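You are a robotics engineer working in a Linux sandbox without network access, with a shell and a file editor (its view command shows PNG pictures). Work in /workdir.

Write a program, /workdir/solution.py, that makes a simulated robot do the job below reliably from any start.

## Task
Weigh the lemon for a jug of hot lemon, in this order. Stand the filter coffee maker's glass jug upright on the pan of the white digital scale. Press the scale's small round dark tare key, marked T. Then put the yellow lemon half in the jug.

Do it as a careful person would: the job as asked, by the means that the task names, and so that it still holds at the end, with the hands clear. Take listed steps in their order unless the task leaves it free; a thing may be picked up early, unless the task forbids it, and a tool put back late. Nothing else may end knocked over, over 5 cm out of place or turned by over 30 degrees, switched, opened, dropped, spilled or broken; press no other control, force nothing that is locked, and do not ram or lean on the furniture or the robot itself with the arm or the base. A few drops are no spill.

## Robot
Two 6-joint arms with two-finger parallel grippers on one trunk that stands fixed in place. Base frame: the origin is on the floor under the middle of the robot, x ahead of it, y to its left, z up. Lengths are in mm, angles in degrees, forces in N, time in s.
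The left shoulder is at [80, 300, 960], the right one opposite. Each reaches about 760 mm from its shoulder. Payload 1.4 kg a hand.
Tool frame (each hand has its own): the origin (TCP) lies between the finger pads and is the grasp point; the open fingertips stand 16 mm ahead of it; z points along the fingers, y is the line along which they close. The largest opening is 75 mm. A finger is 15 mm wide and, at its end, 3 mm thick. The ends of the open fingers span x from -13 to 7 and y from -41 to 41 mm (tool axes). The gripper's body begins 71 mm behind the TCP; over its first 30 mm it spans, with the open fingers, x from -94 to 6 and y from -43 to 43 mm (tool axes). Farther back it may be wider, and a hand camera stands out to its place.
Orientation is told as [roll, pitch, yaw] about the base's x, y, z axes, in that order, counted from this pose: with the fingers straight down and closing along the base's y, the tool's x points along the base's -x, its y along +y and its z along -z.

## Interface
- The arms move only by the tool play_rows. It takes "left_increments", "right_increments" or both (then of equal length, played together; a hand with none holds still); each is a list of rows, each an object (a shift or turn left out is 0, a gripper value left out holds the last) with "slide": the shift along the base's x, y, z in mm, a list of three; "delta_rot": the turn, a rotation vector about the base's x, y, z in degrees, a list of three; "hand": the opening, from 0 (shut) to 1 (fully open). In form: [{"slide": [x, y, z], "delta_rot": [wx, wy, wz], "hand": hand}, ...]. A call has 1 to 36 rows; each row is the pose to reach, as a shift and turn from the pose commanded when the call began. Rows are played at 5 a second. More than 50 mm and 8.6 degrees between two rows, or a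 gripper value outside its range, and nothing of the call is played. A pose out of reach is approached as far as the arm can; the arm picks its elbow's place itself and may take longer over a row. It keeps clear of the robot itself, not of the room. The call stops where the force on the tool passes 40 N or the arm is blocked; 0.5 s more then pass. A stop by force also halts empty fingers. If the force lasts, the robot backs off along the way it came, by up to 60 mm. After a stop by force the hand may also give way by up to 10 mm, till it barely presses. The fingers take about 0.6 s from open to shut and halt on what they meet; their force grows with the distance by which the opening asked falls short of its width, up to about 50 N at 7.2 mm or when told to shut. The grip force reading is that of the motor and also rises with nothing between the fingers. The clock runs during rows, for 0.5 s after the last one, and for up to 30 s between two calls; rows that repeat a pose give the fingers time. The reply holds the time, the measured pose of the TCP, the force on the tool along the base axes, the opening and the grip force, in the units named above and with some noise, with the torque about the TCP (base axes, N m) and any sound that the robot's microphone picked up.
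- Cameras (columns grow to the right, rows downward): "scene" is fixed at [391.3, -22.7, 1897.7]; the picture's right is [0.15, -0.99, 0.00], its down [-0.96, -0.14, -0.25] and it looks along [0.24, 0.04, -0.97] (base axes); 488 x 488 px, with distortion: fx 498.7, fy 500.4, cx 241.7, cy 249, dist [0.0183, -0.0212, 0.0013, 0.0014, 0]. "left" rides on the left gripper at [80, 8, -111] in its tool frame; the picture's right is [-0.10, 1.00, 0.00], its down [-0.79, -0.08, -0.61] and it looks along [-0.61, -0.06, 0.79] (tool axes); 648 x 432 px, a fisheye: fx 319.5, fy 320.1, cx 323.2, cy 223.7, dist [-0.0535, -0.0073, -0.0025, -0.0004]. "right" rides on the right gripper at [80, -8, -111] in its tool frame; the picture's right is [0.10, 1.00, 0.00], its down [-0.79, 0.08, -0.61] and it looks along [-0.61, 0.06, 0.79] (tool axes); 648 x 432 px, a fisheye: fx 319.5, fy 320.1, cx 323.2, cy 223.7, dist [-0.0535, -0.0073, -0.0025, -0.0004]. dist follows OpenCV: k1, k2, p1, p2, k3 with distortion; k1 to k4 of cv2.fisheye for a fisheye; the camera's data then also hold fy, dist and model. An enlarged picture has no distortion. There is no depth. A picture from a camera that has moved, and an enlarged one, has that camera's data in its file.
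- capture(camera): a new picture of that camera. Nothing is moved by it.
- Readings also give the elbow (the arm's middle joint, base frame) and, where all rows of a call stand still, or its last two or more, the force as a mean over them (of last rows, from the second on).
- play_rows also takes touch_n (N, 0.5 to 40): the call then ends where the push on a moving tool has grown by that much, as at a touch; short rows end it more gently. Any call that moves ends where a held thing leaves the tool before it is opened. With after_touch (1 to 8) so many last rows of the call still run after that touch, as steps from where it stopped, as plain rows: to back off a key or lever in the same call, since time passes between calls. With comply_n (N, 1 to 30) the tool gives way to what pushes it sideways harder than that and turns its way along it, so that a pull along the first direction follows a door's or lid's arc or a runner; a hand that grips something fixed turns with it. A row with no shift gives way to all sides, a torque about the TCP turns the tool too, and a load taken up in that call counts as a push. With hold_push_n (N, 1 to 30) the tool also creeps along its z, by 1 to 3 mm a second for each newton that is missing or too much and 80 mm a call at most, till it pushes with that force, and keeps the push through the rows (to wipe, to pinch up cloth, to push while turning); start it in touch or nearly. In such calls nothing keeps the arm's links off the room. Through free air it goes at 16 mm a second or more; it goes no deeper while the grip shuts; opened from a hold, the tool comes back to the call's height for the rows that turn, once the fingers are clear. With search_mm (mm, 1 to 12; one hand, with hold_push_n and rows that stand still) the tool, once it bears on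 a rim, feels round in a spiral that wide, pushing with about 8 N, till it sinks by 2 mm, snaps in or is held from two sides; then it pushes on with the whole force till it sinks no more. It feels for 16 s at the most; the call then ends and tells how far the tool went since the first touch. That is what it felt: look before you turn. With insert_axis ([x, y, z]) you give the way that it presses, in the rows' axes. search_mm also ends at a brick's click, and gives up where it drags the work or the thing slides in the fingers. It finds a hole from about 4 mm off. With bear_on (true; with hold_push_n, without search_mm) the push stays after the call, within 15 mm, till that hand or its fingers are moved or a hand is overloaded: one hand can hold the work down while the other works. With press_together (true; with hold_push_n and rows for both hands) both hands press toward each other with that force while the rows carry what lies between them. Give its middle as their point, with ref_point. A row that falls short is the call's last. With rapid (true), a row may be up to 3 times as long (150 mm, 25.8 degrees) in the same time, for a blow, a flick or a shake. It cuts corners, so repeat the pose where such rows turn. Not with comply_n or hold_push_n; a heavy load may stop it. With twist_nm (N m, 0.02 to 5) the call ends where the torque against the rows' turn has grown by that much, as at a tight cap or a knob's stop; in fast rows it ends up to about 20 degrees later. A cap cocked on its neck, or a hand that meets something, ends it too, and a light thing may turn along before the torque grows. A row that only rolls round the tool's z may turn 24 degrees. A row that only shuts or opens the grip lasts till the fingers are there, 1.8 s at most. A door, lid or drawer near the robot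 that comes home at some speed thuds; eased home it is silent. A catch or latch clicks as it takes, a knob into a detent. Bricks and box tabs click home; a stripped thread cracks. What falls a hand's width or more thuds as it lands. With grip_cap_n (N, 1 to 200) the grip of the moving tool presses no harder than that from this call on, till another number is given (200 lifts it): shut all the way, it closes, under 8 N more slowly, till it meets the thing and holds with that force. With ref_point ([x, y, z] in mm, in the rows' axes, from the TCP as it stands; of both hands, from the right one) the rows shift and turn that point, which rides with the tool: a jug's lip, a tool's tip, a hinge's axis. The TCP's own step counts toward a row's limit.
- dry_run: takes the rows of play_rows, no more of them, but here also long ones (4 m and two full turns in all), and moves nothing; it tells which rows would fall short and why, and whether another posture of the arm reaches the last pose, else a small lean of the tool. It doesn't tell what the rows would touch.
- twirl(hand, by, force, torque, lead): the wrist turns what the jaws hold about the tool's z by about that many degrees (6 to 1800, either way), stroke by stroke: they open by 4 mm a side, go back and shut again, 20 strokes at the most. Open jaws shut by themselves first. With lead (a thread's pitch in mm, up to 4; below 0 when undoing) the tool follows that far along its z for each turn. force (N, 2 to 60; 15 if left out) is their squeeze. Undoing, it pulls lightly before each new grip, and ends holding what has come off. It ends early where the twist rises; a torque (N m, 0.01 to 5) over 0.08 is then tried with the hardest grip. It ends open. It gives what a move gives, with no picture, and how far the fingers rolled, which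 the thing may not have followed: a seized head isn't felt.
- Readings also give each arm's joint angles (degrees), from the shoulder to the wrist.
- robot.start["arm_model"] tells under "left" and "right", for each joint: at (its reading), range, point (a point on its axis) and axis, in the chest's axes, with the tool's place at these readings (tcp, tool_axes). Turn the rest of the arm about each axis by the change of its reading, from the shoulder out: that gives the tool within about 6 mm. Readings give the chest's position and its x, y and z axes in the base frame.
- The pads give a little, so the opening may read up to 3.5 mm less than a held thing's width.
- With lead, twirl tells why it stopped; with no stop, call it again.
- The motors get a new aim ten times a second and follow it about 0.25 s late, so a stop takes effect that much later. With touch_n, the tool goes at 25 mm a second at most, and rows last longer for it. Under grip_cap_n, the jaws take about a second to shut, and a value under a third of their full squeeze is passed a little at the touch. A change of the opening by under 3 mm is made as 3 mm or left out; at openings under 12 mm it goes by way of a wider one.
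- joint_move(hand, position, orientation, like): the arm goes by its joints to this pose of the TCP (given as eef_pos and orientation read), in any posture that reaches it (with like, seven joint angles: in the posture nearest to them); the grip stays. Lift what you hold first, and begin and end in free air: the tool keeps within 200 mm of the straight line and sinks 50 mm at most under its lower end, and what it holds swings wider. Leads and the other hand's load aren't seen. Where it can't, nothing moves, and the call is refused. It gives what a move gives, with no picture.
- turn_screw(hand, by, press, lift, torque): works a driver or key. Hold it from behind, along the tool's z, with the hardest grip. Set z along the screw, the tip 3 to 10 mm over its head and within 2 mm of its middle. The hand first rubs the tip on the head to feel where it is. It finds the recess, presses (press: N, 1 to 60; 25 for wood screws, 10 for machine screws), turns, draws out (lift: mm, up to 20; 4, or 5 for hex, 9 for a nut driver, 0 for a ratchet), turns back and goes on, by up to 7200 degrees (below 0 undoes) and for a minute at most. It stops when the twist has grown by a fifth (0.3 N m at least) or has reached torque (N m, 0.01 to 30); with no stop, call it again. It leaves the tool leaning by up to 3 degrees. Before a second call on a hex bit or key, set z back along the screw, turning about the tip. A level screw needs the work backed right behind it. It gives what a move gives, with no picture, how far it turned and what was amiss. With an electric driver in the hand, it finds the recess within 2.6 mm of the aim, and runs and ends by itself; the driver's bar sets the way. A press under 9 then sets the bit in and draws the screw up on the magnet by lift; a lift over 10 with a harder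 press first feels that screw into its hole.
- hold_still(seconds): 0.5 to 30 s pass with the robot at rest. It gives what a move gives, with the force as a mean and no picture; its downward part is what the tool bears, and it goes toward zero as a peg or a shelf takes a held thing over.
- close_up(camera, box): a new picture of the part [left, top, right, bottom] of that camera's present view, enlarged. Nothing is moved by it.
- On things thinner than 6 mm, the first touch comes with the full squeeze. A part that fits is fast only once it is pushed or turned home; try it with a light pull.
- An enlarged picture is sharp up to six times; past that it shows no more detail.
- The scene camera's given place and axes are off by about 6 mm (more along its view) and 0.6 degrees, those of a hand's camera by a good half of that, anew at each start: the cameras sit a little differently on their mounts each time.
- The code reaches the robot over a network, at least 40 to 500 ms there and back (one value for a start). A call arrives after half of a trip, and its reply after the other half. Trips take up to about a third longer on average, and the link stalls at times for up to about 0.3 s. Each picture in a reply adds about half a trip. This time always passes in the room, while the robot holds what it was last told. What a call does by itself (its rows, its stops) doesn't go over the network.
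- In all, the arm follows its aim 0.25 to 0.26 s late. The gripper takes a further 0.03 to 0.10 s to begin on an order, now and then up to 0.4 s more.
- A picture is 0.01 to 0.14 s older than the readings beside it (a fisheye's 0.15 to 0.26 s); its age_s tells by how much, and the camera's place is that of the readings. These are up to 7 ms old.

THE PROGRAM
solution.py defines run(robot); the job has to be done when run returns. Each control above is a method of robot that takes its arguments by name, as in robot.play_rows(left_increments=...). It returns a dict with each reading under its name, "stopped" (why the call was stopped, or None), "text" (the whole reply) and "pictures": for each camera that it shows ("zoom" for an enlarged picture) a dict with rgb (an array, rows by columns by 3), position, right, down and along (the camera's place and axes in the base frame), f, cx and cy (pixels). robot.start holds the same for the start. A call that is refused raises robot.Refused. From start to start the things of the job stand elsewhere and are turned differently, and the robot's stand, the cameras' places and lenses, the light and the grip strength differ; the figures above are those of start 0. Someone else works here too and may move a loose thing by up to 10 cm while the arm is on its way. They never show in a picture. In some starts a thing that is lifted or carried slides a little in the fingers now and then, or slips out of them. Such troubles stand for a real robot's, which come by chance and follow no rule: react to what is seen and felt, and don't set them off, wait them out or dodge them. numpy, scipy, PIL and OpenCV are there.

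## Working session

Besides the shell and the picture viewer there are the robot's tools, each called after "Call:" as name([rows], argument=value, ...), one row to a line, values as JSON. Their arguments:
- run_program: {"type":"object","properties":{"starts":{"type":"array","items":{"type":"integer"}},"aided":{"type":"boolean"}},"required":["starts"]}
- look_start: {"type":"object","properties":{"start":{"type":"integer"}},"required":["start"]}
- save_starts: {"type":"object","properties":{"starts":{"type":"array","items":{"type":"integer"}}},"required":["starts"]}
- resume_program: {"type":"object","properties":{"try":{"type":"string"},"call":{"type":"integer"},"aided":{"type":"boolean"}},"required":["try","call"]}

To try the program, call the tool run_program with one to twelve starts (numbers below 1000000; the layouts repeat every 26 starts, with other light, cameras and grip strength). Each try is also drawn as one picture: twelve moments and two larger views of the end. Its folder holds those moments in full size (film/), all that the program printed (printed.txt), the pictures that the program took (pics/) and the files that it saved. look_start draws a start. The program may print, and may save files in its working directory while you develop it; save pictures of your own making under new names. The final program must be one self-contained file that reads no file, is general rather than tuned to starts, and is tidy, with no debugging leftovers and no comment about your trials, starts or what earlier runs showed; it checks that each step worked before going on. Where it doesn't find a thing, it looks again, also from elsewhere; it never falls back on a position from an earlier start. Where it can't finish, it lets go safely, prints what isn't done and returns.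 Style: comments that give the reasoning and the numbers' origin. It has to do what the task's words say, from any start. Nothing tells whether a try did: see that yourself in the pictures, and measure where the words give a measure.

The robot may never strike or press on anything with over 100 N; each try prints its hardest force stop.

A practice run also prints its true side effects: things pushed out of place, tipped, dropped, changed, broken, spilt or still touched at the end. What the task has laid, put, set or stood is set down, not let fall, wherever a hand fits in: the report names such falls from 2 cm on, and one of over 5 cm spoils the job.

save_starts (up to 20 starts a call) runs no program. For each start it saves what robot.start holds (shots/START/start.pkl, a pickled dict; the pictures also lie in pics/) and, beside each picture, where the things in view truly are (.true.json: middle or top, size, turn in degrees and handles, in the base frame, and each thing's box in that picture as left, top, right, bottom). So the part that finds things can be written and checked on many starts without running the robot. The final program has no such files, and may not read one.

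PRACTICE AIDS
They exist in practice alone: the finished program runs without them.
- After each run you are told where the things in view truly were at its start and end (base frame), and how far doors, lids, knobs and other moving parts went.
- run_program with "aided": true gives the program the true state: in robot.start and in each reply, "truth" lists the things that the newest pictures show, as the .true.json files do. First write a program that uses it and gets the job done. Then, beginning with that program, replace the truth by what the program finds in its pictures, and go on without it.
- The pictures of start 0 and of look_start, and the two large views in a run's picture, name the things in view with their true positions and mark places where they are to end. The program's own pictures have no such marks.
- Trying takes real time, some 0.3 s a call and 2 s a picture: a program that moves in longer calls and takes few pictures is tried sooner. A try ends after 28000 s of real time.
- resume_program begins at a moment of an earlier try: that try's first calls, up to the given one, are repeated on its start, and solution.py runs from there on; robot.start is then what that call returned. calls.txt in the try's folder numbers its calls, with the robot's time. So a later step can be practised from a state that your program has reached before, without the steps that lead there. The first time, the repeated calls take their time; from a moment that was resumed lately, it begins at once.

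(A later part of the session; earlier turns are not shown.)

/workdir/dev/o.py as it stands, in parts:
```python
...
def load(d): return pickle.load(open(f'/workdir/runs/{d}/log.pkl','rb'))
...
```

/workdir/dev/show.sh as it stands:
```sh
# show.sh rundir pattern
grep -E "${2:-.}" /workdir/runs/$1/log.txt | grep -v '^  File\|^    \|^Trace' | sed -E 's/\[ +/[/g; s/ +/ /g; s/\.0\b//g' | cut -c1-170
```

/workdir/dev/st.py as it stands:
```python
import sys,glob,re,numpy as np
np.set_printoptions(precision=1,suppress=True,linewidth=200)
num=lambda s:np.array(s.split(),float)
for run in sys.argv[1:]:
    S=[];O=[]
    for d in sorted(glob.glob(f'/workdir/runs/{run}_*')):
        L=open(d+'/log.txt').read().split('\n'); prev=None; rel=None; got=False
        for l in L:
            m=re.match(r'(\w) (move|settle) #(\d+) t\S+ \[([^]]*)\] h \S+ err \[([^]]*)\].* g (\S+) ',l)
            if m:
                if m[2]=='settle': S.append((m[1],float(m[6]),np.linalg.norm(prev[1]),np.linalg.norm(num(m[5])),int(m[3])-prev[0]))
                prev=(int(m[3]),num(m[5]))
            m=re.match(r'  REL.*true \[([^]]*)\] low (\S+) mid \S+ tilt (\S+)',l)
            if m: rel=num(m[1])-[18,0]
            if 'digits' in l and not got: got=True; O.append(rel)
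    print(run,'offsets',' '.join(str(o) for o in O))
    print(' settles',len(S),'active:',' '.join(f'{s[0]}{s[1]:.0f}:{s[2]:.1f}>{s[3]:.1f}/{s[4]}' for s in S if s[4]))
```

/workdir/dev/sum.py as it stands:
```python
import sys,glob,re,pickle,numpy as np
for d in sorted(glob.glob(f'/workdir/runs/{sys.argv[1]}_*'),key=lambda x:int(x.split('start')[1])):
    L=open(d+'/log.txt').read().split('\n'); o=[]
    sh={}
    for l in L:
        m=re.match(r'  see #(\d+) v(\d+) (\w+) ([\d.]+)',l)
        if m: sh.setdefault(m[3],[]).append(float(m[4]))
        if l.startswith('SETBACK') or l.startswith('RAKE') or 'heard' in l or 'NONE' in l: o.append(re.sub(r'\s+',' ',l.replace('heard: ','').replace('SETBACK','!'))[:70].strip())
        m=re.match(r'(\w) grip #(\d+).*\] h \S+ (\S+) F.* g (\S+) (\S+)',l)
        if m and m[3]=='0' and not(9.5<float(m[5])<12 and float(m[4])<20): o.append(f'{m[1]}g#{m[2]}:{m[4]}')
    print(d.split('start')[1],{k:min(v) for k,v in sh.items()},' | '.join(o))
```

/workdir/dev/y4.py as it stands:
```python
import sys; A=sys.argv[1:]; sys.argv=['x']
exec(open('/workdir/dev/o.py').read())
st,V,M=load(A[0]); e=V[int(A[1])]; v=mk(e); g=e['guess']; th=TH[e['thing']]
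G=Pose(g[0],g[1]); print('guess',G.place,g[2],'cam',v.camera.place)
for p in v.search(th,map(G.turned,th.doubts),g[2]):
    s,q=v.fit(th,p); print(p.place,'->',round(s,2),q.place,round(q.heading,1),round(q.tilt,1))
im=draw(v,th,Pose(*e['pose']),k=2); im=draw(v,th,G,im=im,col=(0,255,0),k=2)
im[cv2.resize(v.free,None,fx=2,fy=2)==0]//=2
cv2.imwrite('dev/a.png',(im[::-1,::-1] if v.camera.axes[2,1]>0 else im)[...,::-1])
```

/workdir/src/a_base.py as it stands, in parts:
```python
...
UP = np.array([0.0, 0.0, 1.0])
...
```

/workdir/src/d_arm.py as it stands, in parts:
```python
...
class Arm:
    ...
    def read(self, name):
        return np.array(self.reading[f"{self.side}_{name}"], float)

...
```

Call:
run_program(starts=[104,105,106,107,108,110,112,113,116,117,119,126], aided=true)

```text
start 104: the program ran to its end; ended at 145 s after 94 calls; force stops 0; side effects: none; picture: runs/031_start104/film.png
truly, at the start (base frame, mm): coffee jug middle [740.0, 251.0, 892.0], turned -168.0 degrees; kitchen scale pan top [678.0, -48.0, 808.0], turned -90.0 degrees; kitchen scale tare button middle [574.0, -103.0, 809.0], slid to -0.0 (shut 0.0, open 2.0); lemon half middle [717.0, -300.0, 803.0], turned 47.0 degrees; corner cupboard second drawer middle [643.0, -250.0, 678.0], slid to 0.0 (shut 0.0, open 266.0); coffee maker switch middle [714.0, 336.0, 814.0], turned to 0.0 degrees (shut 0.0, open 50.0); corner cupboard first drawer middle [643.0, 150.0, 678.0], slid to 0.0 (shut 0.0, open 266.0); kitchen scale middle [660.0, -48.0, 799.0], turned -90.0 degrees; coffee filter cone middle [764.0, 256.0, 1023.0], turned -148.0 degrees; filter coffee maker middle [789.0, 216.0, 944.0], turned -148.0 degrees
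truly, at the end (base frame, mm): coffee jug middle [661.0, -37.0, 872.0], turned 150.0 degrees; kitchen scale pan top [678.0, -48.0, 808.0], turned -90.0 degrees; kitchen scale tare button middle [574.0, -103.0, 809.0], slid to -0.0 (shut 0.0, open 2.0); lemon half middle [679.0, -50.0, 825.0], turned 70.0 degrees; coffee maker switch middle [714.0, 336.0, 814.0], turned to 0.0 degrees (shut 0.0, open 50.0); coffee filter cone middle [764.0, 256.0, 1023.0], turned -148.0 degrees; corner cupboard first drawer middle [643.0, 150.0, 678.0], slid to 0.0 (shut 0.0, open 266.0); filter coffee maker middle [789.0, 216.0, 944.0], turned -148.0 degrees; corner cupboard second drawer middle [643.0, -250.0, 678.0], slid to 0.0 (shut 0.0, open 266.0); kitchen scale middle [660.0, -48.0, 799.0], turned -90.0 degrees; mug middle [783.0, 247.0, 1228.0], turned -170.0 degrees; mug middle [783.0, 132.0, 1228.0], turned -170.0 degrees
truly, parts that move: kitchen scale tare button slides from 0 (shut) to 2 (open) mm: -0 at the start, -0 to 2 on the way, -0 at the end; corner cupboard second drawer slides from 0 (shut) to 266 (open) mm: 0 at the start, 0 to 0 on the way, 0 at the end; coffee maker switch turns from 0 (shut) to 50 (open) degrees: 0 at the start, 0 to 0 on the way, 0 at the end; corner cupboard first drawer slides from 0 (shut) to 266 (open) mm: 0 at the start, 0 to 0 on the way, 0 at the end
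Done: the jug stands on the tared scale, with the lemon in it.

start 105: the program ran to its end; ended at 171 s after 109 calls; force stops 0; side effects: none; picture: runs/031_start105/film.png
truly, at the start (base frame, mm): coffee jug middle [740.0, 251.0, 892.0], turned -168.0 degrees; kitchen scale pan top [606.0, -100.0, 808.0], turned -90.0 degrees; kitchen scale tare button middle [502.0, -155.0, 809.0], slid to -0.0 (shut 0.0, open 2.0); lemon half middle [563.0, -288.0, 803.0], turned -143.0 degrees; kitchen scale middle [588.0, -100.0, 799.0], turned -90.0 degrees; corner cupboard second drawer middle [643.0, -250.0, 678.0], slid to 0.0 (shut 0.0, open 266.0); coffee maker switch middle [714.0, 336.0, 814.0], turned to 0.0 degrees (shut 0.0, open 50.0); corner cupboard first drawer middle [643.0, 150.0, 678.0], slid to 0.0 (shut 0.0, open 266.0); coffee filter cone middle [764.0, 256.0, 1023.0], turned -148.0 degrees; filter coffee maker middle [789.0, 216.0, 944.0], turned -148.0 degrees
truly, at the end (base frame, mm): coffee jug middle [590.0, -84.0, 872.0], turned 142.0 degrees; kitchen scale pan top [606.0, -100.0, 808.0], turned -90.0 degrees; kitchen scale tare button middle [502.0, -155.0, 809.0], slid to -0.0 (shut 0.0, open 2.0); lemon half middle [608.0, -100.0, 825.0], turned -114.0 degrees; coffee maker switch middle [714.0, 336.0, 814.0], turned to 0.0 degrees (shut 0.0, open 50.0); coffee filter cone middle [764.0, 256.0, 1023.0], turned -148.0 degrees; kitchen scale middle [588.0, -100.0, 799.0], turned -90.0 degrees; corner cupboard first drawer middle [643.0, 150.0, 678.0], slid to 0.0 (shut 0.0, open 266.0); filter coffee maker middle [789.0, 216.0, 944.0], turned -148.0 degrees; corner cupboard second drawer middle [643.0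, -250.0, 678.0], slid to 0.0 (shut 0.0, open 266.0); mug middle [783.0, 247.0, 1228.0], turned -170.0 degrees; mug middle [783.0, 132.0, 1228.0], turned -170.0 degrees
truly, parts that move: kitchen scale tare button slides from 0 (shut) to 2 (open) mm: -0 at the start, -0 to 2 on the way, -0 at the end; corner cupboard second drawer slides from 0 (shut) to 266 (open) mm: 0 at the start, 0 to 0 on the way, 0 at the end; coffee maker switch turns from 0 (shut) to 50 (open) degrees: 0 at the start, 0 to 0 on the way, 0 at the end; corner cupboard first drawer slides from 0 (shut) to 266 (open) mm: 0 at the start, 0 to 0 on the way, 0 at the end
Setback in putting the lemon in the jug: the lemon has been moved
Done: the jug stands on the tared scale, with the lemon in it.

start 106: the program ran to its end; ended at 206 s after 120 calls; force stops 0; side effects: none; picture: runs/031_start106/film.png
truly, at the start (base frame, mm): coffee jug middle [740.0, 251.0, 892.0], turned -168.0 degrees; kitchen scale pan top [678.0, -147.0, 808.0], turned -90.0 degrees; kitchen scale tare button middle [574.0, -202.0, 809.0], slid to -0.0 (shut 0.0, open 2.0); lemon half middle [644.0, -383.0, 803.0], turned -22.0 degrees; kitchen scale middle [660.0, -147.0, 799.0], turned -90.0 degrees; corner cupboard second drawer middle [643.0, -250.0, 678.0], slid to 0.0 (shut 0.0, open 266.0); coffee maker switch middle [714.0, 336.0, 814.0], turned to 0.0 degrees (shut 0.0, open 50.0); corner cupboard first drawer middle [643.0, 150.0, 678.0], slid to 0.0 (shut 0.0, open 266.0); coffee filter cone middle [764.0, 256.0, 1023.0], turned -148.0 degrees; filter coffee maker middle [789.0, 216.0, 944.0], turned -148.0 degrees
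truly, at the end (base frame, mm): coffee jug middle [661.0, -139.0, 872.0], turned 147.0 degrees; kitchen scale pan top [678.0, -147.0, 808.0], turned -90.0 degrees; kitchen scale tare button middle [574.0, -202.0, 809.0], slid to -0.0 (shut 0.0, open 2.0); lemon half middle [680.0, -153.0, 825.0], turned 2.0 degrees; coffee filter cone middle [764.0, 256.0, 1023.0], turned -148.0 degrees; coffee maker switch middle [714.0, 336.0, 814.0], turned to 0.0 degrees (shut 0.0, open 50.0); kitchen scale middle [660.0, -147.0, 799.0], turned -90.0 degrees; corner cupboard first drawer middle [643.0, 150.0, 678.0], slid to 0.0 (shut 0.0, open 266.0); filter coffee maker middle [789.0, 216.0, 944.0], turned -148.0 degrees; corner cupboard second drawer middle [643.0, -250.0, 678.0], slid to 0.0 (shut 0.0, open 266.0); mug middle [783.0, 247.0, 1228.0], turned -170.0 degrees; mug middle [783.0, 132.0, 1228.0], turned -170.0 degrees
truly, parts that move: kitchen scale tare button slides from 0 (shut) to 2 (open) mm: -0 at the start, -0 to 2 on the way, -0 at the end; corner cupboard second drawer slides from 0 (shut) to 266 (open) mm: 0 at the start, 0 to 0 on the way, 0 at the end; coffee maker switch turns from 0 (shut) to 50 (open) degrees: 0 at the start, 0 to 0 on the way, 0 at the end; corner cupboard first drawer slides from 0 (shut) to 266 (open) mm: 0 at the start, 0 to 0 on the way, 0 at the end
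Done: the jug stands on the tared scale, with the lemon in it.

start 107: the program ran to its end; ended at 258 s after 150 calls; force stops 0; side effects: none; picture: runs/031_start107/film.png
truly, at the start (base frame, mm): coffee jug middle [690.0, 251.0, 892.0], turned -168.0 degrees; kitchen scale pan top [628.0, -190.0, 808.0], turned -90.0 degrees; kitchen scale tare button middle [524.0, -245.0, 809.0], slid to -0.0 (shut 0.0, open 2.0); lemon half middle [710.0, -395.0, 803.0], turned 178.0 degrees; kitchen scale middle [610.0, -190.0, 799.0], turned -90.0 degrees; coffee maker switch middle [664.0, 336.0, 814.0], turned to 0.0 degrees (shut 0.0, open 50.0); corner cupboard second drawer middle [593.0, -250.0, 678.0], slid to 0.0 (shut 0.0, open 266.0); corner cupboard first drawer middle [593.0, 150.0, 678.0], slid to 0.0 (shut 0.0, open 266.0); coffee filter cone middle [714.0, 256.0, 1023.0], turned -148.0 degrees; filter coffee maker middle [739.0, 216.0, 944.0], turned -148.0 degrees
truly, at the end (base frame, mm): coffee jug middle [616.0, -176.0, 872.0], turned 139.0 degrees; kitchen scale pan top [628.0, -190.0, 808.0], turned -90.0 degrees; kitchen scale tare button middle [524.0, -245.0, 809.0], slid to -0.0 (shut 0.0, open 2.0); lemon half middle [631.0, -192.0, 825.0], turned -145.0 degrees; coffee maker switch middle [664.0, 336.0, 814.0], turned to 0.0 degrees (shut 0.0, open 50.0); coffee filter cone middle [714.0, 256.0, 1023.0], turned -148.0 degrees; kitchen scale middle [610.0, -190.0, 799.0], turned -90.0 degrees; filter coffee maker middle [739.0, 216.0, 944.0], turned -148.0 degrees; corner cupboard first drawer middle [593.0, 150.0, 678.0], slid to 0.0 (shut 0.0, open 266.0); corner cupboard second drawer middle [593.0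, -250.0, 678.0], slid to 0.0 (shut 0.0, open 266.0); mug middle [733.0, 247.0, 1228.0], turned -170.0 degrees; mug middle [733.0, 132.0, 1228.0], turned -170.0 degrees
truly, parts that move: kitchen scale tare button slides from 0 (shut) to 2 (open) mm: -0 at the start, -0 to 2 on the way, -0 at the end; coffee maker switch turns from 0 (shut) to 50 (open) degrees: 0 at the start, 0 to 0 on the way, 0 at the end; corner cupboard second drawer slides from 0 (shut) to 266 (open) mm: 0 at the start, 0 to 0 on the way, 0 at the end; corner cupboard first drawer slides from 0 (shut) to 266 (open) mm: 0 at the start, 0 to 0 on the way, 0 at the end
Setback in putting the lemon in the jug: stopped in row 9 (right hand): the held thing left the tool; the commanded pose is now the measured one
Setback in putting the lemon in the jug: the jug isn't seen where it should be
Done: the jug stands on the tared scale, with the lemon in it.

start 108: the program ran to its end; ended at 168 s after 107 calls; force stops 0; side effects: none; picture: runs/031_start108/film.png
truly, at the start (base frame, mm): coffee jug middle [740.0, 251.0, 892.0], turned -168.0 degrees; kitchen scale pan top [678.0, -61.0, 808.0], turned -90.0 degrees; kitchen scale tare button middle [574.0, -116.0, 809.0], slid to -0.0 (shut 0.0, open 2.0); lemon half middle [692.0, -211.0, 803.0], turned -115.0 degrees; corner cupboard second drawer middle [643.0, -250.0, 678.0], slid to 0.0 (shut 0.0, open 266.0); coffee maker switch middle [714.0, 336.0, 814.0], turned to 0.0 degrees (shut 0.0, open 50.0); corner cupboard first drawer middle [643.0, 150.0, 678.0], slid to 0.0 (shut 0.0, open 266.0); kitchen scale middle [660.0, -61.0, 799.0], turned -90.0 degrees; coffee filter cone middle [764.0, 256.0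, 1023.0], turned -148.0 degrees; filter coffee maker middle [789.0, 216.0, 944.0], turned -148.0 degrees
truly, at the end (base frame, mm): coffee jug middle [656.0, -45.0, 872.0], turned 149.0 degrees; kitchen scale pan top [678.0, -61.0, 808.0], turned -90.0 degrees; kitchen scale tare button middle [574.0, -116.0, 809.0], slid to -0.0 (shut 0.0, open 2.0); lemon half middle [678.0, -54.0, 825.0], turned -99.0 degrees; coffee filter cone middle [764.0, 256.0, 1023.0], turned -148.0 degrees; coffee maker switch middle [714.0, 336.0, 814.0], turned to 0.0 degrees (shut 0.0, open 50.0); corner cupboard first drawer middle [643.0, 150.0, 678.0], slid to 0.0 (shut 0.0, open 266.0); filter coffee maker middle [789.0, 216.0, 944.0], turned -148.0 degrees; corner cupboard second drawer middle [643.0, -250.0, 678.0], slid to 0.0 (shut 0.0, open 266.0); kitchen scale middle [660.0, -61.0, 799.0], turned -90.0 degrees; mug middle [783.0, 247.0, 1228.0], turned -170.0 degrees; mug middle [783.0, 132.0, 1228.0], turned -170.0 degrees
truly, parts that move: kitchen scale tare button slides from 0 (shut) to 2 (open) mm: -0 at the start, -0 to 2 on the way, -0 at the end; corner cupboard second drawer slides from 0 (shut) to 266 (open) mm: 0 at the start, 0 to 0 on the way, 0 at the end; coffee maker switch turns from 0 (shut) to 50 (open) degrees: 0 at the start, 0 to 0 on the way, 0 at the end; corner cupboard first drawer slides from 0 (shut) to 266 (open) mm: 0 at the start, 0 to 0 on the way, 0 at the end
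Setback in putting the lemon in the jug: the lemon has been moved
Done: the jug stands on the tared scale, with the lemon in it.

start 110: the program ran to its end; ended at 146 s after 94 calls; force stops 0; side effects: none; picture: runs/031_start110/film.png
truly, at the start (base frame, mm): coffee jug middle [790.0, 251.0, 892.0], turned -168.0 degrees; kitchen scale pan top [698.0, -100.0, 808.0], turned -90.0 degrees; kitchen scale tare button middle [594.0, -155.0, 809.0], slid to -0.0 (shut 0.0, open 2.0); lemon half middle [603.0, -258.0, 803.0], turned -89.0 degrees; kitchen scale middle [680.0, -100.0, 799.0], turned -90.0 degrees; corner cupboard second drawer middle [693.0, -250.0, 678.0], slid to 0.0 (shut 0.0, open 266.0); coffee maker switch middle [764.0, 336.0, 814.0], turned to 0.0 degrees (shut 0.0, open 50.0); corner cupboard first drawer middle [693.0, 150.0, 678.0], slid to 0.0 (shut 0.0, open 266.0); coffee filter cone middle [814.0, 256.0, 1023.0], turned -148.0 degrees
truly, at the end (base frame, mm): coffee jug middle [681.0, -89.0, 872.0], turned 147.0 degrees; kitchen scale pan top [698.0, -100.0, 808.0], turned -90.0 degrees; kitchen scale tare button middle [594.0, -155.0, 809.0], slid to -0.0 (shut 0.0, open 2.0); lemon half middle [707.0, -101.0, 825.0], turned -73.0 degrees; coffee filter cone middle [814.0, 256.0, 1023.0], turned -148.0 degrees; coffee maker switch middle [764.0, 336.0, 814.0], turned to 0.0 degrees (shut 0.0, open 50.0); kitchen scale middle [680.0, -100.0, 799.0], turned -90.0 degrees; corner cupboard first drawer middle [693.0, 150.0, 678.0], slid to 0.0 (shut 0.0, open 266.0); corner cupboard second drawer middle [693.0, -250.0, 678.0], slid to 0.0 (shut 0.0, open 266.0); filter coffee maker middle [839.0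, 216.0, 944.0], turned -148.0 degrees
truly, parts that move: kitchen scale tare button slides from 0 (shut) to 2 (open) mm: -0 at the start, -0 to 2 on the way, -0 at the end; corner cupboard second drawer slides from 0 (shut) to 266 (open) mm: 0 at the start, 0 to 0 on the way, 0 at the end; coffee maker switch turns from 0 (shut) to 50 (open) degrees: 0 at the start, 0 to 0 on the way, 0 at the end; corner cupboard first drawer slides from 0 (shut) to 266 (open) mm: 0 at the start, 0 to 0 on the way, 0 at the end
Done: the jug stands on the tared scale, with the lemon in it.

start 112: the program ran to its end; ended at 159 s after 109 calls; force stops 0; side effects: none; picture: runs/031_start112/film.png
truly, at the start (base frame, mm): coffee jug middle [690.0, 251.0, 892.0], turned -168.0 degrees; kitchen scale pan top [678.0, -100.0, 808.0], turned -90.0 degrees; kitchen scale tare button middle [574.0, -155.0, 809.0], slid to -0.0 (shut 0.0, open 2.0); lemon half middle [548.0, -249.0, 803.0], turned 99.0 degrees; coffee maker switch middle [664.0, 336.0, 814.0], turned to 0.0 degrees (shut 0.0, open 50.0); corner cupboard second drawer middle [593.0, -250.0, 678.0], slid to 0.0 (shut 0.0, open 266.0); corner cupboard first drawer middle [593.0, 150.0, 678.0], slid to 0.0 (shut 0.0, open 266.0); kitchen scale middle [660.0, -100.0, 799.0], turned -90.0 degrees; coffee filter cone middle [714.0, 256.0, 1023.0], turned -148.0 degrees; filter coffee maker middle [739.0, 216.0, 944.0], turned -148.0 degrees
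truly, at the end (base frame, mm): coffee jug middle [660.0, -85.0, 872.0], turned 148.0 degrees; kitchen scale pan top [678.0, -100.0, 808.0], turned -90.0 degrees; kitchen scale tare button middle [574.0, -155.0, 809.0], slid to -0.0 (shut 0.0, open 2.0); lemon half middle [679.0, -98.0, 825.0], turned 118.0 degrees; coffee filter cone middle [714.0, 256.0, 1023.0], turned -148.0 degrees; coffee maker switch middle [664.0, 336.0, 814.0], turned to 0.0 degrees (shut 0.0, open 50.0); filter coffee maker middle [739.0, 216.0, 944.0], turned -148.0 degrees; corner cupboard first drawer middle [593.0, 150.0, 678.0], slid to 0.0 (shut 0.0, open 266.0); corner cupboard second drawer middle [593.0, -250.0, 678.0], slid to 0.0 (shut 0.0, open 266.0); kitchen scale middle [660.0, -100.0, 799.0], turned -90.0 degrees; mug middle [733.0, 247.0, 1228.0], turned -170.0 degrees; mug middle [733.0, 132.0, 1228.0], turned -170.0 degrees; mug middle [733.0, 17.0, 1228.0], turned -170.0 degrees
truly, parts that move: kitchen scale tare button slides from 0 (shut) to 2 (open) mm: -0 at the start, -0 to 2 on the way, -0 at the end; coffee maker switch turns from 0 (shut) to 50 (open) degrees: 0 at the start, 0 to 0 on the way, 0 at the end; corner cupboard second drawer slides from 0 (shut) to 266 (open) mm: 0 at the start, 0 to 0 on the way, 0 at the end; corner cupboard first drawer slides from 0 (shut) to 266 (open) mm: 0 at the start, 0 to 0 on the way, 0 at the end
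Setback in putting the lemon in the jug: the lemon has been moved
Done: the jug stands on the tared scale, with the lemon in it.

start 113: the program ran to its end; ended at 241 s after 145 calls; force stops 0; side effects: none; picture: runs/031_start113/film.png
truly, at the start (base frame, mm): coffee jug middle [740.0, 251.0, 892.0], turned -168.0 degrees; kitchen scale pan top [678.0, -169.0, 808.0], turned -90.0 degrees; kitchen scale tare button middle [574.0, -224.0, 809.0], slid to -0.0 (shut 0.0, open 2.0); lemon half middle [672.0, -377.0, 803.0], turned -52.0 degrees; kitchen scale middle [660.0, -169.0, 799.0], turned -90.0 degrees; coffee maker switch middle [714.0, 336.0, 814.0], turned to 0.0 degrees (shut 0.0, open 50.0); corner cupboard second drawer middle [643.0, -250.0, 678.0], slid to 0.0 (shut 0.0, open 266.0); corner cupboard first drawer middle [643.0, 150.0, 678.0], slid to 0.0 (shut 0.0, open 266.0); coffee filter cone middle [764.0, 256.0, 1023.0], turned -148.0 degrees; filter coffee maker middle [789.0, 216.0, 944.0], turned -148.0 degrees
truly, at the end (base frame, mm): coffee jug middle [659.0, -155.0, 872.0], turned 144.0 degrees; kitchen scale pan top [678.0, -169.0, 808.0], turned -90.0 degrees; kitchen scale tare button middle [574.0, -224.0, 809.0], slid to -0.0 (shut 0.0, open 2.0); lemon half middle [674.0, -170.0, 825.0], turned -25.0 degrees; coffee maker switch middle [714.0, 336.0, 814.0], turned to 0.0 degrees (shut 0.0, open 50.0); coffee filter cone middle [764.0, 256.0, 1023.0], turned -148.0 degrees; corner cupboard first drawer middle [643.0, 150.0, 678.0], slid to 0.0 (shut 0.0, open 266.0); kitchen scale middle [660.0, -169.0, 799.0], turned -90.0 degrees; filter coffee maker middle [789.0, 216.0, 944.0],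 turned -148.0 degrees; corner cupboard second drawer middle [643.0, -250.0, 678.0], slid to 0.0 (shut 0.0, open 266.0); mug middle [783.0, 247.0, 1228.0], turned -170.0 degrees; mug middle [783.0, 132.0, 1228.0], turned -170.0 degrees
truly, parts that move: kitchen scale tare button slides from 0 (shut) to 2 (open) mm: -0 at the start, -0 to 2 on the way, -0 at the end; coffee maker switch turns from 0 (shut) to 50 (open) degrees: 0 at the start, 0 to 0 on the way, 0 at the end; corner cupboard second drawer slides from 0 (shut) to 266 (open) mm: 0 at the start, 0 to 0 on the way, 0 at the end; corner cupboard first drawer slides from 0 (shut) to 266 (open) mm: 0 at the start, 0 to 0 on the way, 0 at the end
Setback in putting the lemon in the jug: stopped in row 6 (right hand): the held thing left the tool; the commanded pose is now the measured one
Done: the jug stands on the tared scale, with the lemon in it.

start 116: the program ran to its end; ended at 150 s after 94 calls; force stops 0; side effects: none; picture: runs/031_start116/film.png
truly, at the start (base frame, mm): coffee jug middle [690.0, 251.0, 892.0], turned -168.0 degrees; kitchen scale pan top [628.0, -42.0, 808.0], turned -90.0 degrees; kitchen scale tare button middle [524.0, -97.0, 809.0], slid to -0.0 (shut 0.0, open 2.0); lemon half middle [711.0, -194.0, 803.0], turned -110.0 degrees; coffee maker switch middle [664.0, 336.0, 814.0], turned to 0.0 degrees (shut 0.0, open 50.0); corner cupboard second drawer middle [593.0, -250.0, 678.0], slid to 0.0 (shut 0.0, open 266.0); corner cupboard first drawer middle [593.0, 150.0, 678.0], slid to 0.0 (shut 0.0, open 266.0); kitchen scale middle [610.0, -42.0, 799.0], turned -90.0 degrees; coffee filter cone middle [714.0, 256.0, 1023.0], turned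 -148.0 degrees; filter coffee maker middle [739.0, 216.0, 944.0], turned -148.0 degrees
truly, at the end (base frame, mm): coffee jug middle [609.0, -33.0, 872.0], turned 153.0 degrees; kitchen scale pan top [628.0, -42.0, 808.0], turned -90.0 degrees; kitchen scale tare button middle [524.0, -97.0, 809.0], slid to -0.0 (shut 0.0, open 2.0); lemon half middle [626.0, -45.0, 825.0], turned -94.0 degrees; coffee filter cone middle [714.0, 256.0, 1023.0], turned -148.0 degrees; coffee maker switch middle [664.0, 336.0, 814.0], turned to 0.0 degrees (shut 0.0, open 50.0); filter coffee maker middle [739.0, 216.0, 944.0], turned -148.0 degrees; corner cupboard second drawer middle [593.0, -250.0, 678.0], slid to 0.0 (shut 0.0, open 266.0); corner cupboard first drawer middle [593.0, 150.0, 678.0], slid to 0.0 (shut 0.0, open 266.0); kitchen scale middle [610.0, -42.0, 799.0], turned -90.0 degrees; mug middle [733.0, 247.0, 1228.0], turned -170.0 degrees; mug middle [733.0, 132.0, 1228.0], turned -170.0 degrees; mug middle [733.0, 17.0, 1228.0], turned -170.0 degrees
truly, parts that move: kitchen scale tare button slides from 0 (shut) to 2 (open) mm: -0 at the start, -0 to 2 on the way, -0 at the end; coffee maker switch turns from 0 (shut) to 50 (open) degrees: 0 at the start, 0 to 0 on the way, 0 at the end; corner cupboard second drawer slides from 0 (shut) to 266 (open) mm: 0 at the start, 0 to 0 on the way, 0 at the end; corner cupboard first drawer slides from 0 (shut) to 266 (open) mm: 0 at the start, 0 to 0 on the way, 0 at the end
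Done: the jug stands on the tared scale, with the lemon in it.

start 117: the program ran to its end; ended at 167 s after 110 calls; force stops 0; side effects: none; picture: runs/031_start117/film.png
truly, at the start (base frame, mm): coffee jug middle [740.0, 251.0, 892.0], turned -168.0 degrees; kitchen scale pan top [678.0, -129.0, 808.0], turned -90.0 degrees; kitchen scale tare button middle [574.0, -184.0, 809.0], slid to -0.0 (shut 0.0, open 2.0); lemon half middle [643.0, -416.0, 803.0], turned -110.0 degrees; kitchen scale middle [660.0, -129.0, 799.0], turned -90.0 degrees; corner cupboard second drawer middle [643.0, -250.0, 678.0], slid to 0.0 (shut 0.0, open 266.0); coffee maker switch middle [714.0, 336.0, 814.0], turned to 0.0 degrees (shut 0.0, open 50.0); corner cupboard first drawer middle [643.0, 150.0, 678.0], slid to 0.0 (shut 0.0, open 266.0); coffee filter cone middle [764.0, 256.0, 1023.0], turned -148.0 degrees; filter coffee maker middle [789.0, 216.0, 944.0], turned -148.0 degrees
truly, at the end (base frame, mm): coffee jug middle [659.0, -114.0, 872.0], turned 145.0 degrees; kitchen scale pan top [678.0, -129.0, 808.0], turned -90.0 degrees; kitchen scale tare button middle [574.0, -184.0, 809.0], slid to -0.0 (shut 0.0, open 2.0); lemon half middle [677.0, -128.0, 825.0], turned -91.0 degrees; coffee filter cone middle [764.0, 256.0, 1023.0], turned -148.0 degrees; coffee maker switch middle [714.0, 336.0, 814.0], turned to 0.0 degrees (shut 0.0, open 50.0); kitchen scale middle [660.0, -129.0, 799.0], turned -90.0 degrees; corner cupboard first drawer middle [643.0, 150.0, 678.0], slid to 0.0 (shut 0.0, open 266.0); filter coffee maker middle [789.0, 216.0, 944.0], turned -148.0 degrees; corner cupboard second drawer middle [643.0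, -250.0, 678.0], slid to 0.0 (shut 0.0, open 266.0); mug middle [783.0, 247.0, 1228.0], turned -170.0 degrees; mug middle [783.0, 132.0, 1228.0], turned -170.0 degrees
truly, parts that move: kitchen scale tare button slides from 0 (shut) to 2 (open) mm: -0 at the start, -0 to 2 on the way, -0 at the end; corner cupboard second drawer slides from 0 (shut) to 266 (open) mm: 0 at the start, 0 to 0 on the way, 0 at the end; coffee maker switch turns from 0 (shut) to 50 (open) degrees: 0 at the start, 0 to 0 on the way, 0 at the end; corner cupboard first drawer slides from 0 (shut) to 266 (open) mm: 0 at the start, 0 to 0 on the way, 0 at the end
Setback in putting the lemon in the jug: the lemon has been moved
Done: the jug stands on the tared scale, with the lemon in it.

start 119: the program ran to its end; ended at 164 s after 96 calls; force stops 0; side effects: none; picture: runs/031_start119/film.png
truly, at the start (base frame, mm): coffee jug middle [790.0, 251.0, 892.0], turned -168.0 degrees; kitchen scale pan top [694.0, -100.0, 808.0], turned -90.0 degrees; kitchen scale tare button middle [590.0, -155.0, 809.0], slid to -0.0 (shut 0.0, open 2.0); lemon half middle [648.0, -387.0, 803.0], turned -91.0 degrees; kitchen scale middle [676.0, -100.0, 799.0], turned -90.0 degrees; corner cupboard second drawer middle [693.0, -250.0, 678.0], slid to 0.0 (shut 0.0, open 266.0); coffee maker switch middle [764.0, 336.0, 814.0], turned to 0.0 degrees (shut 0.0, open 50.0); corner cupboard first drawer middle [693.0, 150.0, 678.0], slid to 0.0 (shut 0.0, open 266.0); coffee filter cone middle [814.0, 256.0, 1023.0], turned -148.0 degrees
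truly, at the end (base frame, mm): coffee jug middle [675.0, -87.0, 872.0], turned 147.0 degrees; kitchen scale pan top [694.0, -100.0, 808.0], turned -90.0 degrees; kitchen scale tare button middle [590.0, -155.0, 809.0], slid to -0.0 (shut 0.0, open 2.0); lemon half middle [699.0, -99.0, 825.0], turned -65.0 degrees; coffee filter cone middle [814.0, 256.0, 1023.0], turned -148.0 degrees; coffee maker switch middle [764.0, 336.0, 814.0], turned to 0.0 degrees (shut 0.0, open 50.0); kitchen scale middle [676.0, -100.0, 799.0], turned -90.0 degrees; corner cupboard first drawer middle [693.0, 150.0, 678.0], slid to 0.0 (shut 0.0, open 266.0); filter coffee maker middle [839.0, 216.0, 944.0], turned -148.0 degrees; corner cupboard second drawer middle [693.0, -250.0, 678.0], slid to 0.0 (shut 0.0, open 266.0)
truly, parts that move: kitchen scale tare button slides from 0 (shut) to 2 (open) mm: -0 at the start, -0 to 2 on the way, -0 at the end; corner cupboard second drawer slides from 0 (shut) to 266 (open) mm: 0 at the start, 0 to 0 on the way, 0 at the end; coffee maker switch turns from 0 (shut) to 50 (open) degrees: 0 at the start, 0 to 0 on the way, 0 at the end; corner cupboard first drawer slides from 0 (shut) to 266 (open) mm: 0 at the start, 0 to 0 on the way, 0 at the end
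Done: the jug stands on the tared scale, with the lemon in it.

start 126: the program ran to its end; ended at 302 s after 173 calls; force stops 0; side effects: none; picture: runs/031_start126/film.png
truly, at the start (base frame, mm): coffee jug middle [790.0, 251.0, 892.0], turned -168.0 degrees; kitchen scale pan top [728.0, -173.0, 808.0], turned -90.0 degrees; kitchen scale tare button middle [624.0, -228.0, 809.0], slid to -0.0 (shut 0.0, open 2.0); lemon half middle [707.0, -328.0, 803.0], turned -87.0 degrees; kitchen scale middle [710.0, -173.0, 799.0], turned -90.0 degrees; corner cupboard second drawer middle [693.0, -250.0, 678.0], slid to 0.0 (shut 0.0, open 266.0); coffee maker switch middle [764.0, 336.0, 814.0], turned to 0.0 degrees (shut 0.0, open 50.0); corner cupboard first drawer middle [693.0, 150.0, 678.0], slid to 0.0 (shut 0.0, open 266.0); coffee filter cone middle [814.0, 256.0, 1023.0], turned -148.0 degrees
truly, at the end (base frame, mm): coffee jug middle [711.0, -157.0, 872.0], turned 151.0 degrees; kitchen scale pan top [728.0, -173.0, 808.0], turned -90.0 degrees; kitchen scale tare button middle [624.0, -228.0, 809.0], slid to -0.0 (shut 0.0, open 2.0); lemon half middle [734.0, -167.0, 825.0], turned -67.0 degrees; coffee filter cone middle [814.0, 256.0, 1023.0], turned -148.0 degrees; kitchen scale middle [710.0, -173.0, 799.0], turned -90.0 degrees; coffee maker switch middle [764.0, 336.0, 814.0], turned to 0.0 degrees (shut 0.0, open 50.0); corner cupboard first drawer middle [693.0, 150.0, 678.0], slid to 0.0 (shut 0.0, open 266.0); corner cupboard second drawer middle [693.0, -250.0, 678.0], slid to 0.0 (shut 0.0, open 266.0); filter coffee maker middle [839.0, 216.0, 944.0], turned -148.0 degrees
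truly, parts that move: kitchen scale tare button slides from 0 (shut) to 2 (open) mm: -0 at the start, -0 to 2 on the way, -0 at the end; corner cupboard second drawer slides from 0 (shut) to 266 (open) mm: 0 at the start, 0 to 0 on the way, 0 at the end; coffee maker switch turns from 0 (shut) to 50 (open) degrees: 0 at the start, 0 to 0 on the way, 0 at the end; corner cupboard first drawer slides from 0 (shut) to 266 (open) mm: 0 at the start, 0 to 0 on the way, 0 at the end
Done: the jug stands on the tared scale, with the lemon in it.
```

```bash
cd /workdir; cp -r src dev/src_ctx7b; python dev/sum.py 031 | sed -E 's/\| [0-9]+ (click|thud)//g; s/see #[0-9]+ //g' | cut -c1-330; python dev/st.py 031 | head -1; sh dev/show.sh 031_start107 '.' | grep -B7 -A9 'SETBACK the jug'; sh dev/show.sh 031_start126 'REL|grip' | cut -c1-100
```

```text
104 {'fingers': 0.56, 'scale': 0.56, 'jug': 0.46, 'lemon': 0.67} lg#17:12.8  | rg#77:49.2 
105 {'fingers': 0.61, 'scale': 0.57, 'jug': 0.42, 'lemon': 0.82} lg#17:12.5  | ! the lemon has been moved | rg#92:49.1 
106 {'fingers': 0.52, 'scale': 0.67, 'jug': 0.47, 'lemon': 0.84} lg#17:12.3 | lg#42:12.3 | lg#61:12.9  | rg#103:48.6
107 {'fingers': 0.56, 'scale': 0.42, 'jug': 0.2, 'lemon': 0.77} lg#17:12.4  | rg#81:48.2 | ! stopped in row 9 (right hand): the held thing left the tool; the com | rg#103:49.5 | v46 jug 0.20 [ 704.9 -202.3 783.5] h -47.1 tilt 1.3 true [ 6 | ! the jug isn't seen where it should be | rg#111:46.6 | v52 scale 0.42 [ 645. -179.5 790.
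108 {'fingers': 0.57, 'scale': 0.58, 'jug': 0.47, 'lemon': 0.09} lg#17:12.5  | v34 lemon 0.09 [ 686.9 -222.4 791. ] h -5.4 tilt 8.5 true [61 | ! the lemon has been moved | rg#90:48.5 
110 {'fingers': 0.51, 'scale': 0.58, 'jug': 0.52, 'lemon': 0.87} lg#17:12.5 | lg#35:13.0  | rg#77:49.3
112 {'fingers': 0.41, 'scale': 0.61, 'jug': 0.48, 'lemon': 0.09} lg#17:12.9  | v35 lemon 0.09 [ 555.6 -249.2 789.4] h 1.2 tilt 17.9 true [55 | ! the lemon has been moved | rg#92:49.4
113 {'fingers': 0.55, 'scale': 0.65, 'jug': 0.46, 'lemon': 0.77} lg#17:13.3 | lg#42:12.5  | rg#106:49.1 | ! stopped in row 6 (right hand): the held thing left the tool; the com | rg#128:48.4
116 {'fingers': 0.5, 'scale': 0.49, 'jug': 0.47, 'lemon': 0.77} lg#17:12.6 | lg#35:13.0  | rg#77:49.0 
117 {'fingers': 0.5, 'scale': 0.63, 'jug': 0.45, 'lemon': 0.06} lg#17:12.5 | lg#37:12.7  | v35 lemon 0.06 [ 631.2 -427.3 788.3] h 3.8 tilt 9.0 true [616 | ! the lemon has been moved | rg#93:49.7 
119 {'fingers': 0.47, 'scale': 0.61, 'jug': 0.45, 'lemon': 0.81} lg#17:12.7  | rg#79:49.0
126 {'fingers': 0.44, 'scale': 0.61, 'jug': 0.45, 'lemon': 0.83} lg#17:12.6 | lg#40:12.6 | lg#65:12.6 | rg#92:12.3  | rg#156:48.6 
031 offsets [ 4.2 -1.3] [3.3 0.9] [ 3.5 -4.3] [ 6.5 -2.1] [-0.8  3.7] [ 4.8 -3. ] [2.8 2. ] [ 2.1 -1.1] [ 2.8 -2.1] [1.3 1.3] [ 1.5 -0.3] [4.8 3.9]
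 see #100 v45 lemon 0.80 [682.7 -352.9 790.6] h 11 tilt 1.1 true [681, -354, 803] -164 tilt 0 
r move #101 t171.8 [678.7 -352.6 807.2] h -5 err [0.4 -0.1 1.8] [-0.2 -0.1 -0.1] F [-2.8 -0.3 3.8] g 74.9 0.1
r push_down #102 t172.9 [678.4 -352.6 806.7] h -6 1.5 F [-0.5 0.1 4.3] g 74.9 0
r grip #103 t176.2 [678.5 -353. 806.8] h -6 0 F [4.7 -0.8 4.4] g 49.5 7
r move #104 t178.2 [668.5 -352.3 826. ] h -6 err [-1.8 -0.5 -4.4] [-0.1 0.7 -0.4] F [7.1 0.1 -2.3] g 48.1 7.9
r move #105 t182.6 [669.5 -181. 964.3] h 11 err [-0.1 -0.4 -0.9] [-0.1 0.2 -0. ] F [-7.3 -2.3 -1.4] g 47 11.6
 see #106 v46 jug 0.20 [704.9 -202.3 783.5] h -47.1 tilt 1.3 true [634.5 -192.1] z [808, 936] h -41 tilt 0 NONE
SETBACK the jug isn't seen where it should be
r move #107 t189.1 [679. -351.2 825.4] h -5 err [0.7 1.3 0. ] [-0.1 -0. 0.3] F [-7.1 -0.2 -0.2] g 46.6 10
r move #108 t190.4 [677.1 -350.5 815. ] h -4 err [-1.9 0.7 -3.4] [0.2 0.2 0.2] F [-1.3 0.3 1.4] g 46.6 9.9
r move #109 t191.8 [682.3 -351.1 813.8] h -5 err [3.3 0.1 2.4] [-0. -0.7 -0.3] F [-8. 0.7 0.2] g 46.6 10.2
r move #110 t193.1 [686.2 -351.2 813.2] h -5 err [7.2 0. 8.8] [-0.2 -2.1 0.1] F [9.3 -0.5 2.6] g 46.6 10
r grip #111 t194.4 [686.1 -351.3 812.9] h -5 0 F [5.2 -0.5 2.9] g 46.6 9.5
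r move #112 t195.8 [689.7 -351.4 812.8] h -5 err [3.6 -0.1 6.9] [-0.2 -1.1 0. ] F [1.1 0.5 3.3] g 46.6 9.8
r move #113 t197.3 [693.2 -351.9 812.5] h -5 err [7.1 -0.6 13.6] [-0.3 -2.4 0.1] F [1.9 0.1 4. ] g 46.6 9.6
r grip #115 t199.8 [694.2 -351.9 813.7] h -5 75 F [2.1 0.1 0.5] g 74.7 0
r move #116 t202.1 [637.4 -347.5 867.3] h -5 err [-0.7 -0.5 -3.2] [0. 0.3 -0. ] F [5.3 -0.2 -1. ] g 74.7 0
l grip #17 t27.5 [746.1 243.9 883.4] h 12 0 F [-2.2 0.2 1. ] g 12.6 53
 REL [-62.2 400.5 -7.7] tilt 8.9 true [-45.4 401.4] low -23 mid -9 tilt 8
l grip #24 t42.7 [605.7 256.3 878.7] h -24 0 F [-3.1 0.1 -0.1] g 15.3 11.6
l grip #29 t50.4 [608.2 257.8 869.5] h -24 75 F [0.2 0. 0.3] g 74.7 0
 REL [-35.5 373. -20.1] tilt 1.6 true [-36.4 397.4] low -18 mid -18 tilt 0
l grip #40 t68.6 [605.2 257.8 845.2] h -24 0 F [-3.5 0.1 1.9] g 12.6 53.6
 REL [-23. 366. -0.6] tilt 3 true [-37.6 398. ] low -3 mid -2 tilt 1
 REL [-51.7 284.3 -14.6] tilt 7.3 true [-63.1 311.5] low -23 mid -7 tilt 9
l grip #48 t82.5 [596.5 150.3 882. ] h -16 0 F [-1.1 0.6 -0.4] g 14.7 11.4
l grip #54 t91.8 [599.8 151. 862.2] h -16 75 F [0.8 -0.4 1.1] g 74.4 0.1
 REL [-44.4 295.2 -18.7] tilt 1.3 true [-44.2 303.1] low -18 mid -18 tilt 0
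l grip #65 t111.7 [597. 153.1 843.7] h -15 0 F [-3.2 1.1 2.3] g 12.6 53.4
 REL [-32.1 296.7 0.9] tilt 2.1 true [-44.2 303.1] low -2 mid -1 tilt 1
 REL [-66.8 201.4 -2. ] tilt 2.6 true [-79.9 209.7] low -8 mid -5 tilt 2
 REL [-69.8 182.9 1.1] tilt 2.7 true [-82.9 190.7] low -4 mid -2 tilt 1
l grip #76 t129.7 [561.8 34.3 844.7] h -11 0 F [0.6 -0.2 1.1] g 12.9 11
l grip #80 t135.8 [565.9 31.9 842.9] h -11 75 F [0.7 -0.5 -0.4] g 75 0
 REL [-68.7 185. -20. ] tilt 1.3 true [-71.7 187. ] low -18 mid -18 tilt 0
r grip #92 t161.9 [550.2 34.8 880.8] h -6 0 F [-2.9 -1.4 0.5] g 12.3 53.3
 REL [-57.2 180. 5.5] tilt 2.5 true [-70.7 189. ] low -2 mid -1 tilt 0
 REL [-65. 185.1 10.5] tilt 2 true [-70.7 190. ] low 6 mid 9 tilt 1
 REL [-38.5 119.4 12.4] tilt 1.7 true [-43.1 123.5] low 9 mid 12 tilt 2
 REL [-29.5 93. 12.8] tilt 2.8 true [-29.4 95.2] low 13 mid 16 tilt 2
 REL [-14.9 65.5 23.1] tilt 0.8 true [-14.8 65. ] low 23 mid 25 tilt 1
 REL [11.7 6.7 21. ] tilt 1.4 true [12.2 5.6] low 21 mid 22 tilt 0
r grip #110 t191.1 [645.8 -128.3 898.3] h -24 0 F [-3.1 -1. 1.4] g 12.9 11.8
r grip #114 t197.2 [646.5 -127.6 896.6] h -23 75 F [-0.8 0.4 0.8] g 75 0
 REL [23.2 3.9 -1.6] tilt 0.7 true [22.8 3.9] low 0 mid 0 tilt 0
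r grip #156 t273.7 [705. -330. 821.6] h -2 0 F [-0.4 0.2 3.9] g 48.6 11.2
r grip #164 t289 [723.3 -164.6 955.3] h 18 60 F [1.9 0.6 1.3] g 60.3 0.1
```

```bash
cd /workdir && sh dev/show.sh 031_start107 'see|SETB|INJUG' | sed -n '/v36 /,/v56 /p' | cut -c1-120; sh dev/show.sh 031_start116 'see.* scale 0.[45]' | cut -c1-120; python dev/y4.py 031_start107 43
```

```text
 see #76 v36 lemon 0.92 [711.9 -394.2 791. ] h -6.7 tilt 1 true [710, -395, 803] 178 tilt 0 
 see #78 v37 lemon 0.77 [713.3 -394.6 790.8] h -6.5 tilt 0.6 true [710, -395, 803] 178 tilt 0 
SETBACK stopped in row 9 (right hand): the held thing left the tool; the commanded pose is now the measured one
 see #90 v38 scale 0.77 [605.1 -192.8 831.4] h -0.2 tilt 0.7 true [610, -190, 799] -90 tilt 0 
 see #91 v39 scale 0.82 [605.5 -192.8 830.6] h -0.2 tilt 0.6 true [610, -190, 799] -90 tilt 0 
 INJUG False 92 true [681, -354, 803] -164 tilt 0
 see #94 v41 lemon 0.90 [688.1 -353.7 786.9] h -1.7 tilt 1.3 true [681, -354, 803] -164 tilt 0 
 see #96 v42 lemon 0.90 [682.2 -354.6 790.5] h 2.4 tilt 0.6 true [681, -354, 803] -164 tilt 0 
 see #96 v43 scale 0.45 [653.8 -178.9 787.9] h -0 tilt 0.3 true [610, -190, 799] -90 tilt 0 
 see #98 v44 lemon 0.91 [682.1 -353.8 790.9] h 7.6 tilt 0.9 true [681, -354, 803] -164 tilt 0 
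 see #100 v45 lemon 0.80 [682.7 -352.9 790.6] h 11 tilt 1.1 true [681, -354, 803] -164 tilt 0 
 see #106 v46 jug 0.20 [704.9 -202.3 783.5] h -47.1 tilt 1.3 true [634.5 -192.1] z [808, 936] h -41 tilt 0 NONE
SETBACK the jug isn't seen where it should be
 see #120 v47 scale 0.78 [605.3 -192.8 830.3] h -0.2 tilt 0.6 true [610, -190, 799] -90 tilt 0 
 see #121 v48 scale 0.83 [605.3 -192.8 831.2] h -0.2 tilt 0.1 true [610, -190, 799] -90 tilt 0 
 INJUG False 122 true [698, -358, 803] -161 tilt 0
 see #124 v50 lemon 0.91 [710.4 -357.8 784.3] h -3.4 tilt 4.4 true [698, -358, 803] -161 tilt 0 
 see #126 v51 lemon 0.91 [698.9 -358.3 791. ] h -10.1 tilt 0.6 true [698, -358, 803] -161 tilt 0 
 see #126 v52 scale 0.42 [645. -179.5 790.7] h -0.1 tilt 0.4 true [610, -190, 799] -90 tilt 0 NONE
SETBACK the scale isn't seen where it should be
 see #128 v53 lemon 0.89 [700. -357.5 790.7] h -12.5 tilt 0.5 true [698, -358, 803] -161 tilt 0 
 see #130 v54 lemon 0.84 [700.1 -357.1 790.7] h -10.5 tilt 0.5 true [698, -358, 803] -161 tilt 0 
 see #136 v55 jug 0.49 [636.3 -186.2 807.9] h -41 tilt 0.8 true [634.5 -192.1] z [808, 936] h -41 tilt 0 
 see #138 v56 jug 0.56 [634.9 -188.8 808. ] h -41.8 tilt 0.8 true [634.5 -192.1] z [808, 936] h -41 tilt 0 
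 see #70 v34 scale 0.49 [635.3 -25.5 800.1] h 0.9 tilt 0.1 true [610, -42, 799] -90 tilt 0 
guess [ 610.1 -186.6  807.3] 25 cam [ 486.3 -346.   916.2]
[ 633.5 -184.7  799.6] -> 0.25 [ 645.7 -179.3  792.3] -2.1 0.6
[ 631.6 -187.2  801.3] -> 0.45 [ 653.8 -178.9  787.9] -0.0 0.3
[ 626.4 -186.9  803.2] -> 0.27 [ 706.8 -160.3  763. ] 2.5 0.3
```

View /workdir/dev/a.png

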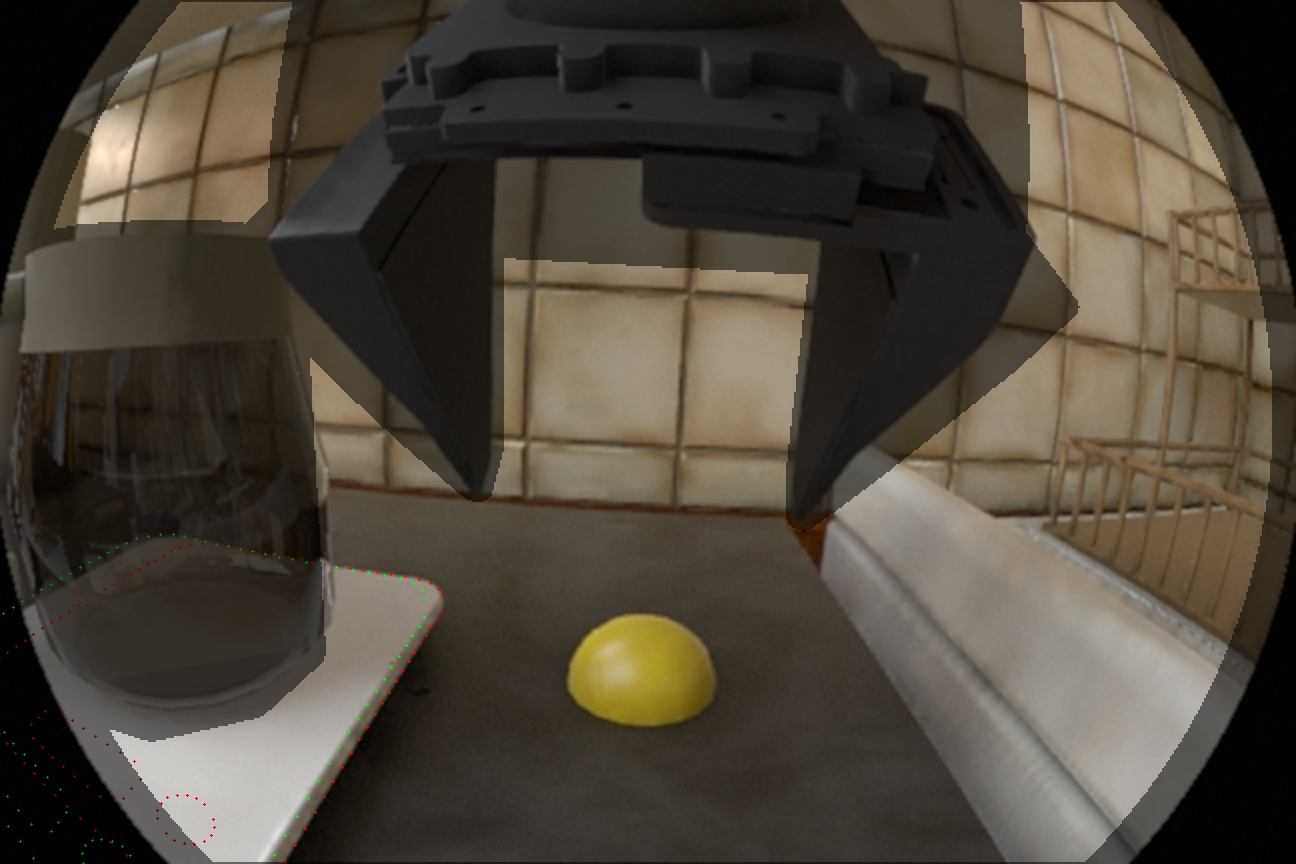

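```bash
cd /workdir && cat > dev/y9.py <<'E'
import sys,glob,re; A=sys.argv[1:]; sys.argv=['x']
exec(open('/workdir/dev/o.py').read())
rows=[];new=[]
for d in [x.split('/')[-1] for a in A for x in sorted(glob.glob(f'/workdir/runs/{a}_*'))]:
    st,V,M=load(d); key=None; seenl=False
    for i,e in enumerate(V):
        if e['pic'].get('model')!='fisheye' or not e['pose'] or e.get('guess') is None: continue
        T=e['truth']
        if e['thing']=='scale' and e['guess'][2]==10: key=e['pose'][0]-np.array(T['kitchen scale']['centre'])-9*UP
        if e['thing']=='lemon' and e['guess'][2]==50 and key is not None and e['share']>0.6 and T['lemon half']['tilt']<5:
            le=e['pose'][0]-np.array(T['lemon half']['centre'])+13*UP; rows.append(le-key)
            f=V[i+1] if i+1<len(V) else None
            if f and f['thing']=='scale' and f['n']==e['n'] and f['share']>=0.45: new.append(le-(f['pose'][0]-np.array(T['kitchen scale']['centre'])-9*UP))
for n,r in ('key',rows),('resight',new):
    r=np.abs(np.array(r)); print(n,len(r),'median',np.median(r,0),'90%',np.percentile(r,90,axis=0),'max',r.max(0))
E
python dev/y9.py 024 026 029 030 031
```

```text
key 108 median [1.4 2.9 0.8] 90% [3.  7.  1.9] max [ 3.7 12.2  3.2]
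resight 52 median [1.5 1.1 0.7] 90% [2.9 3.5 2. ] max [42.6 11.7 20.6]
```

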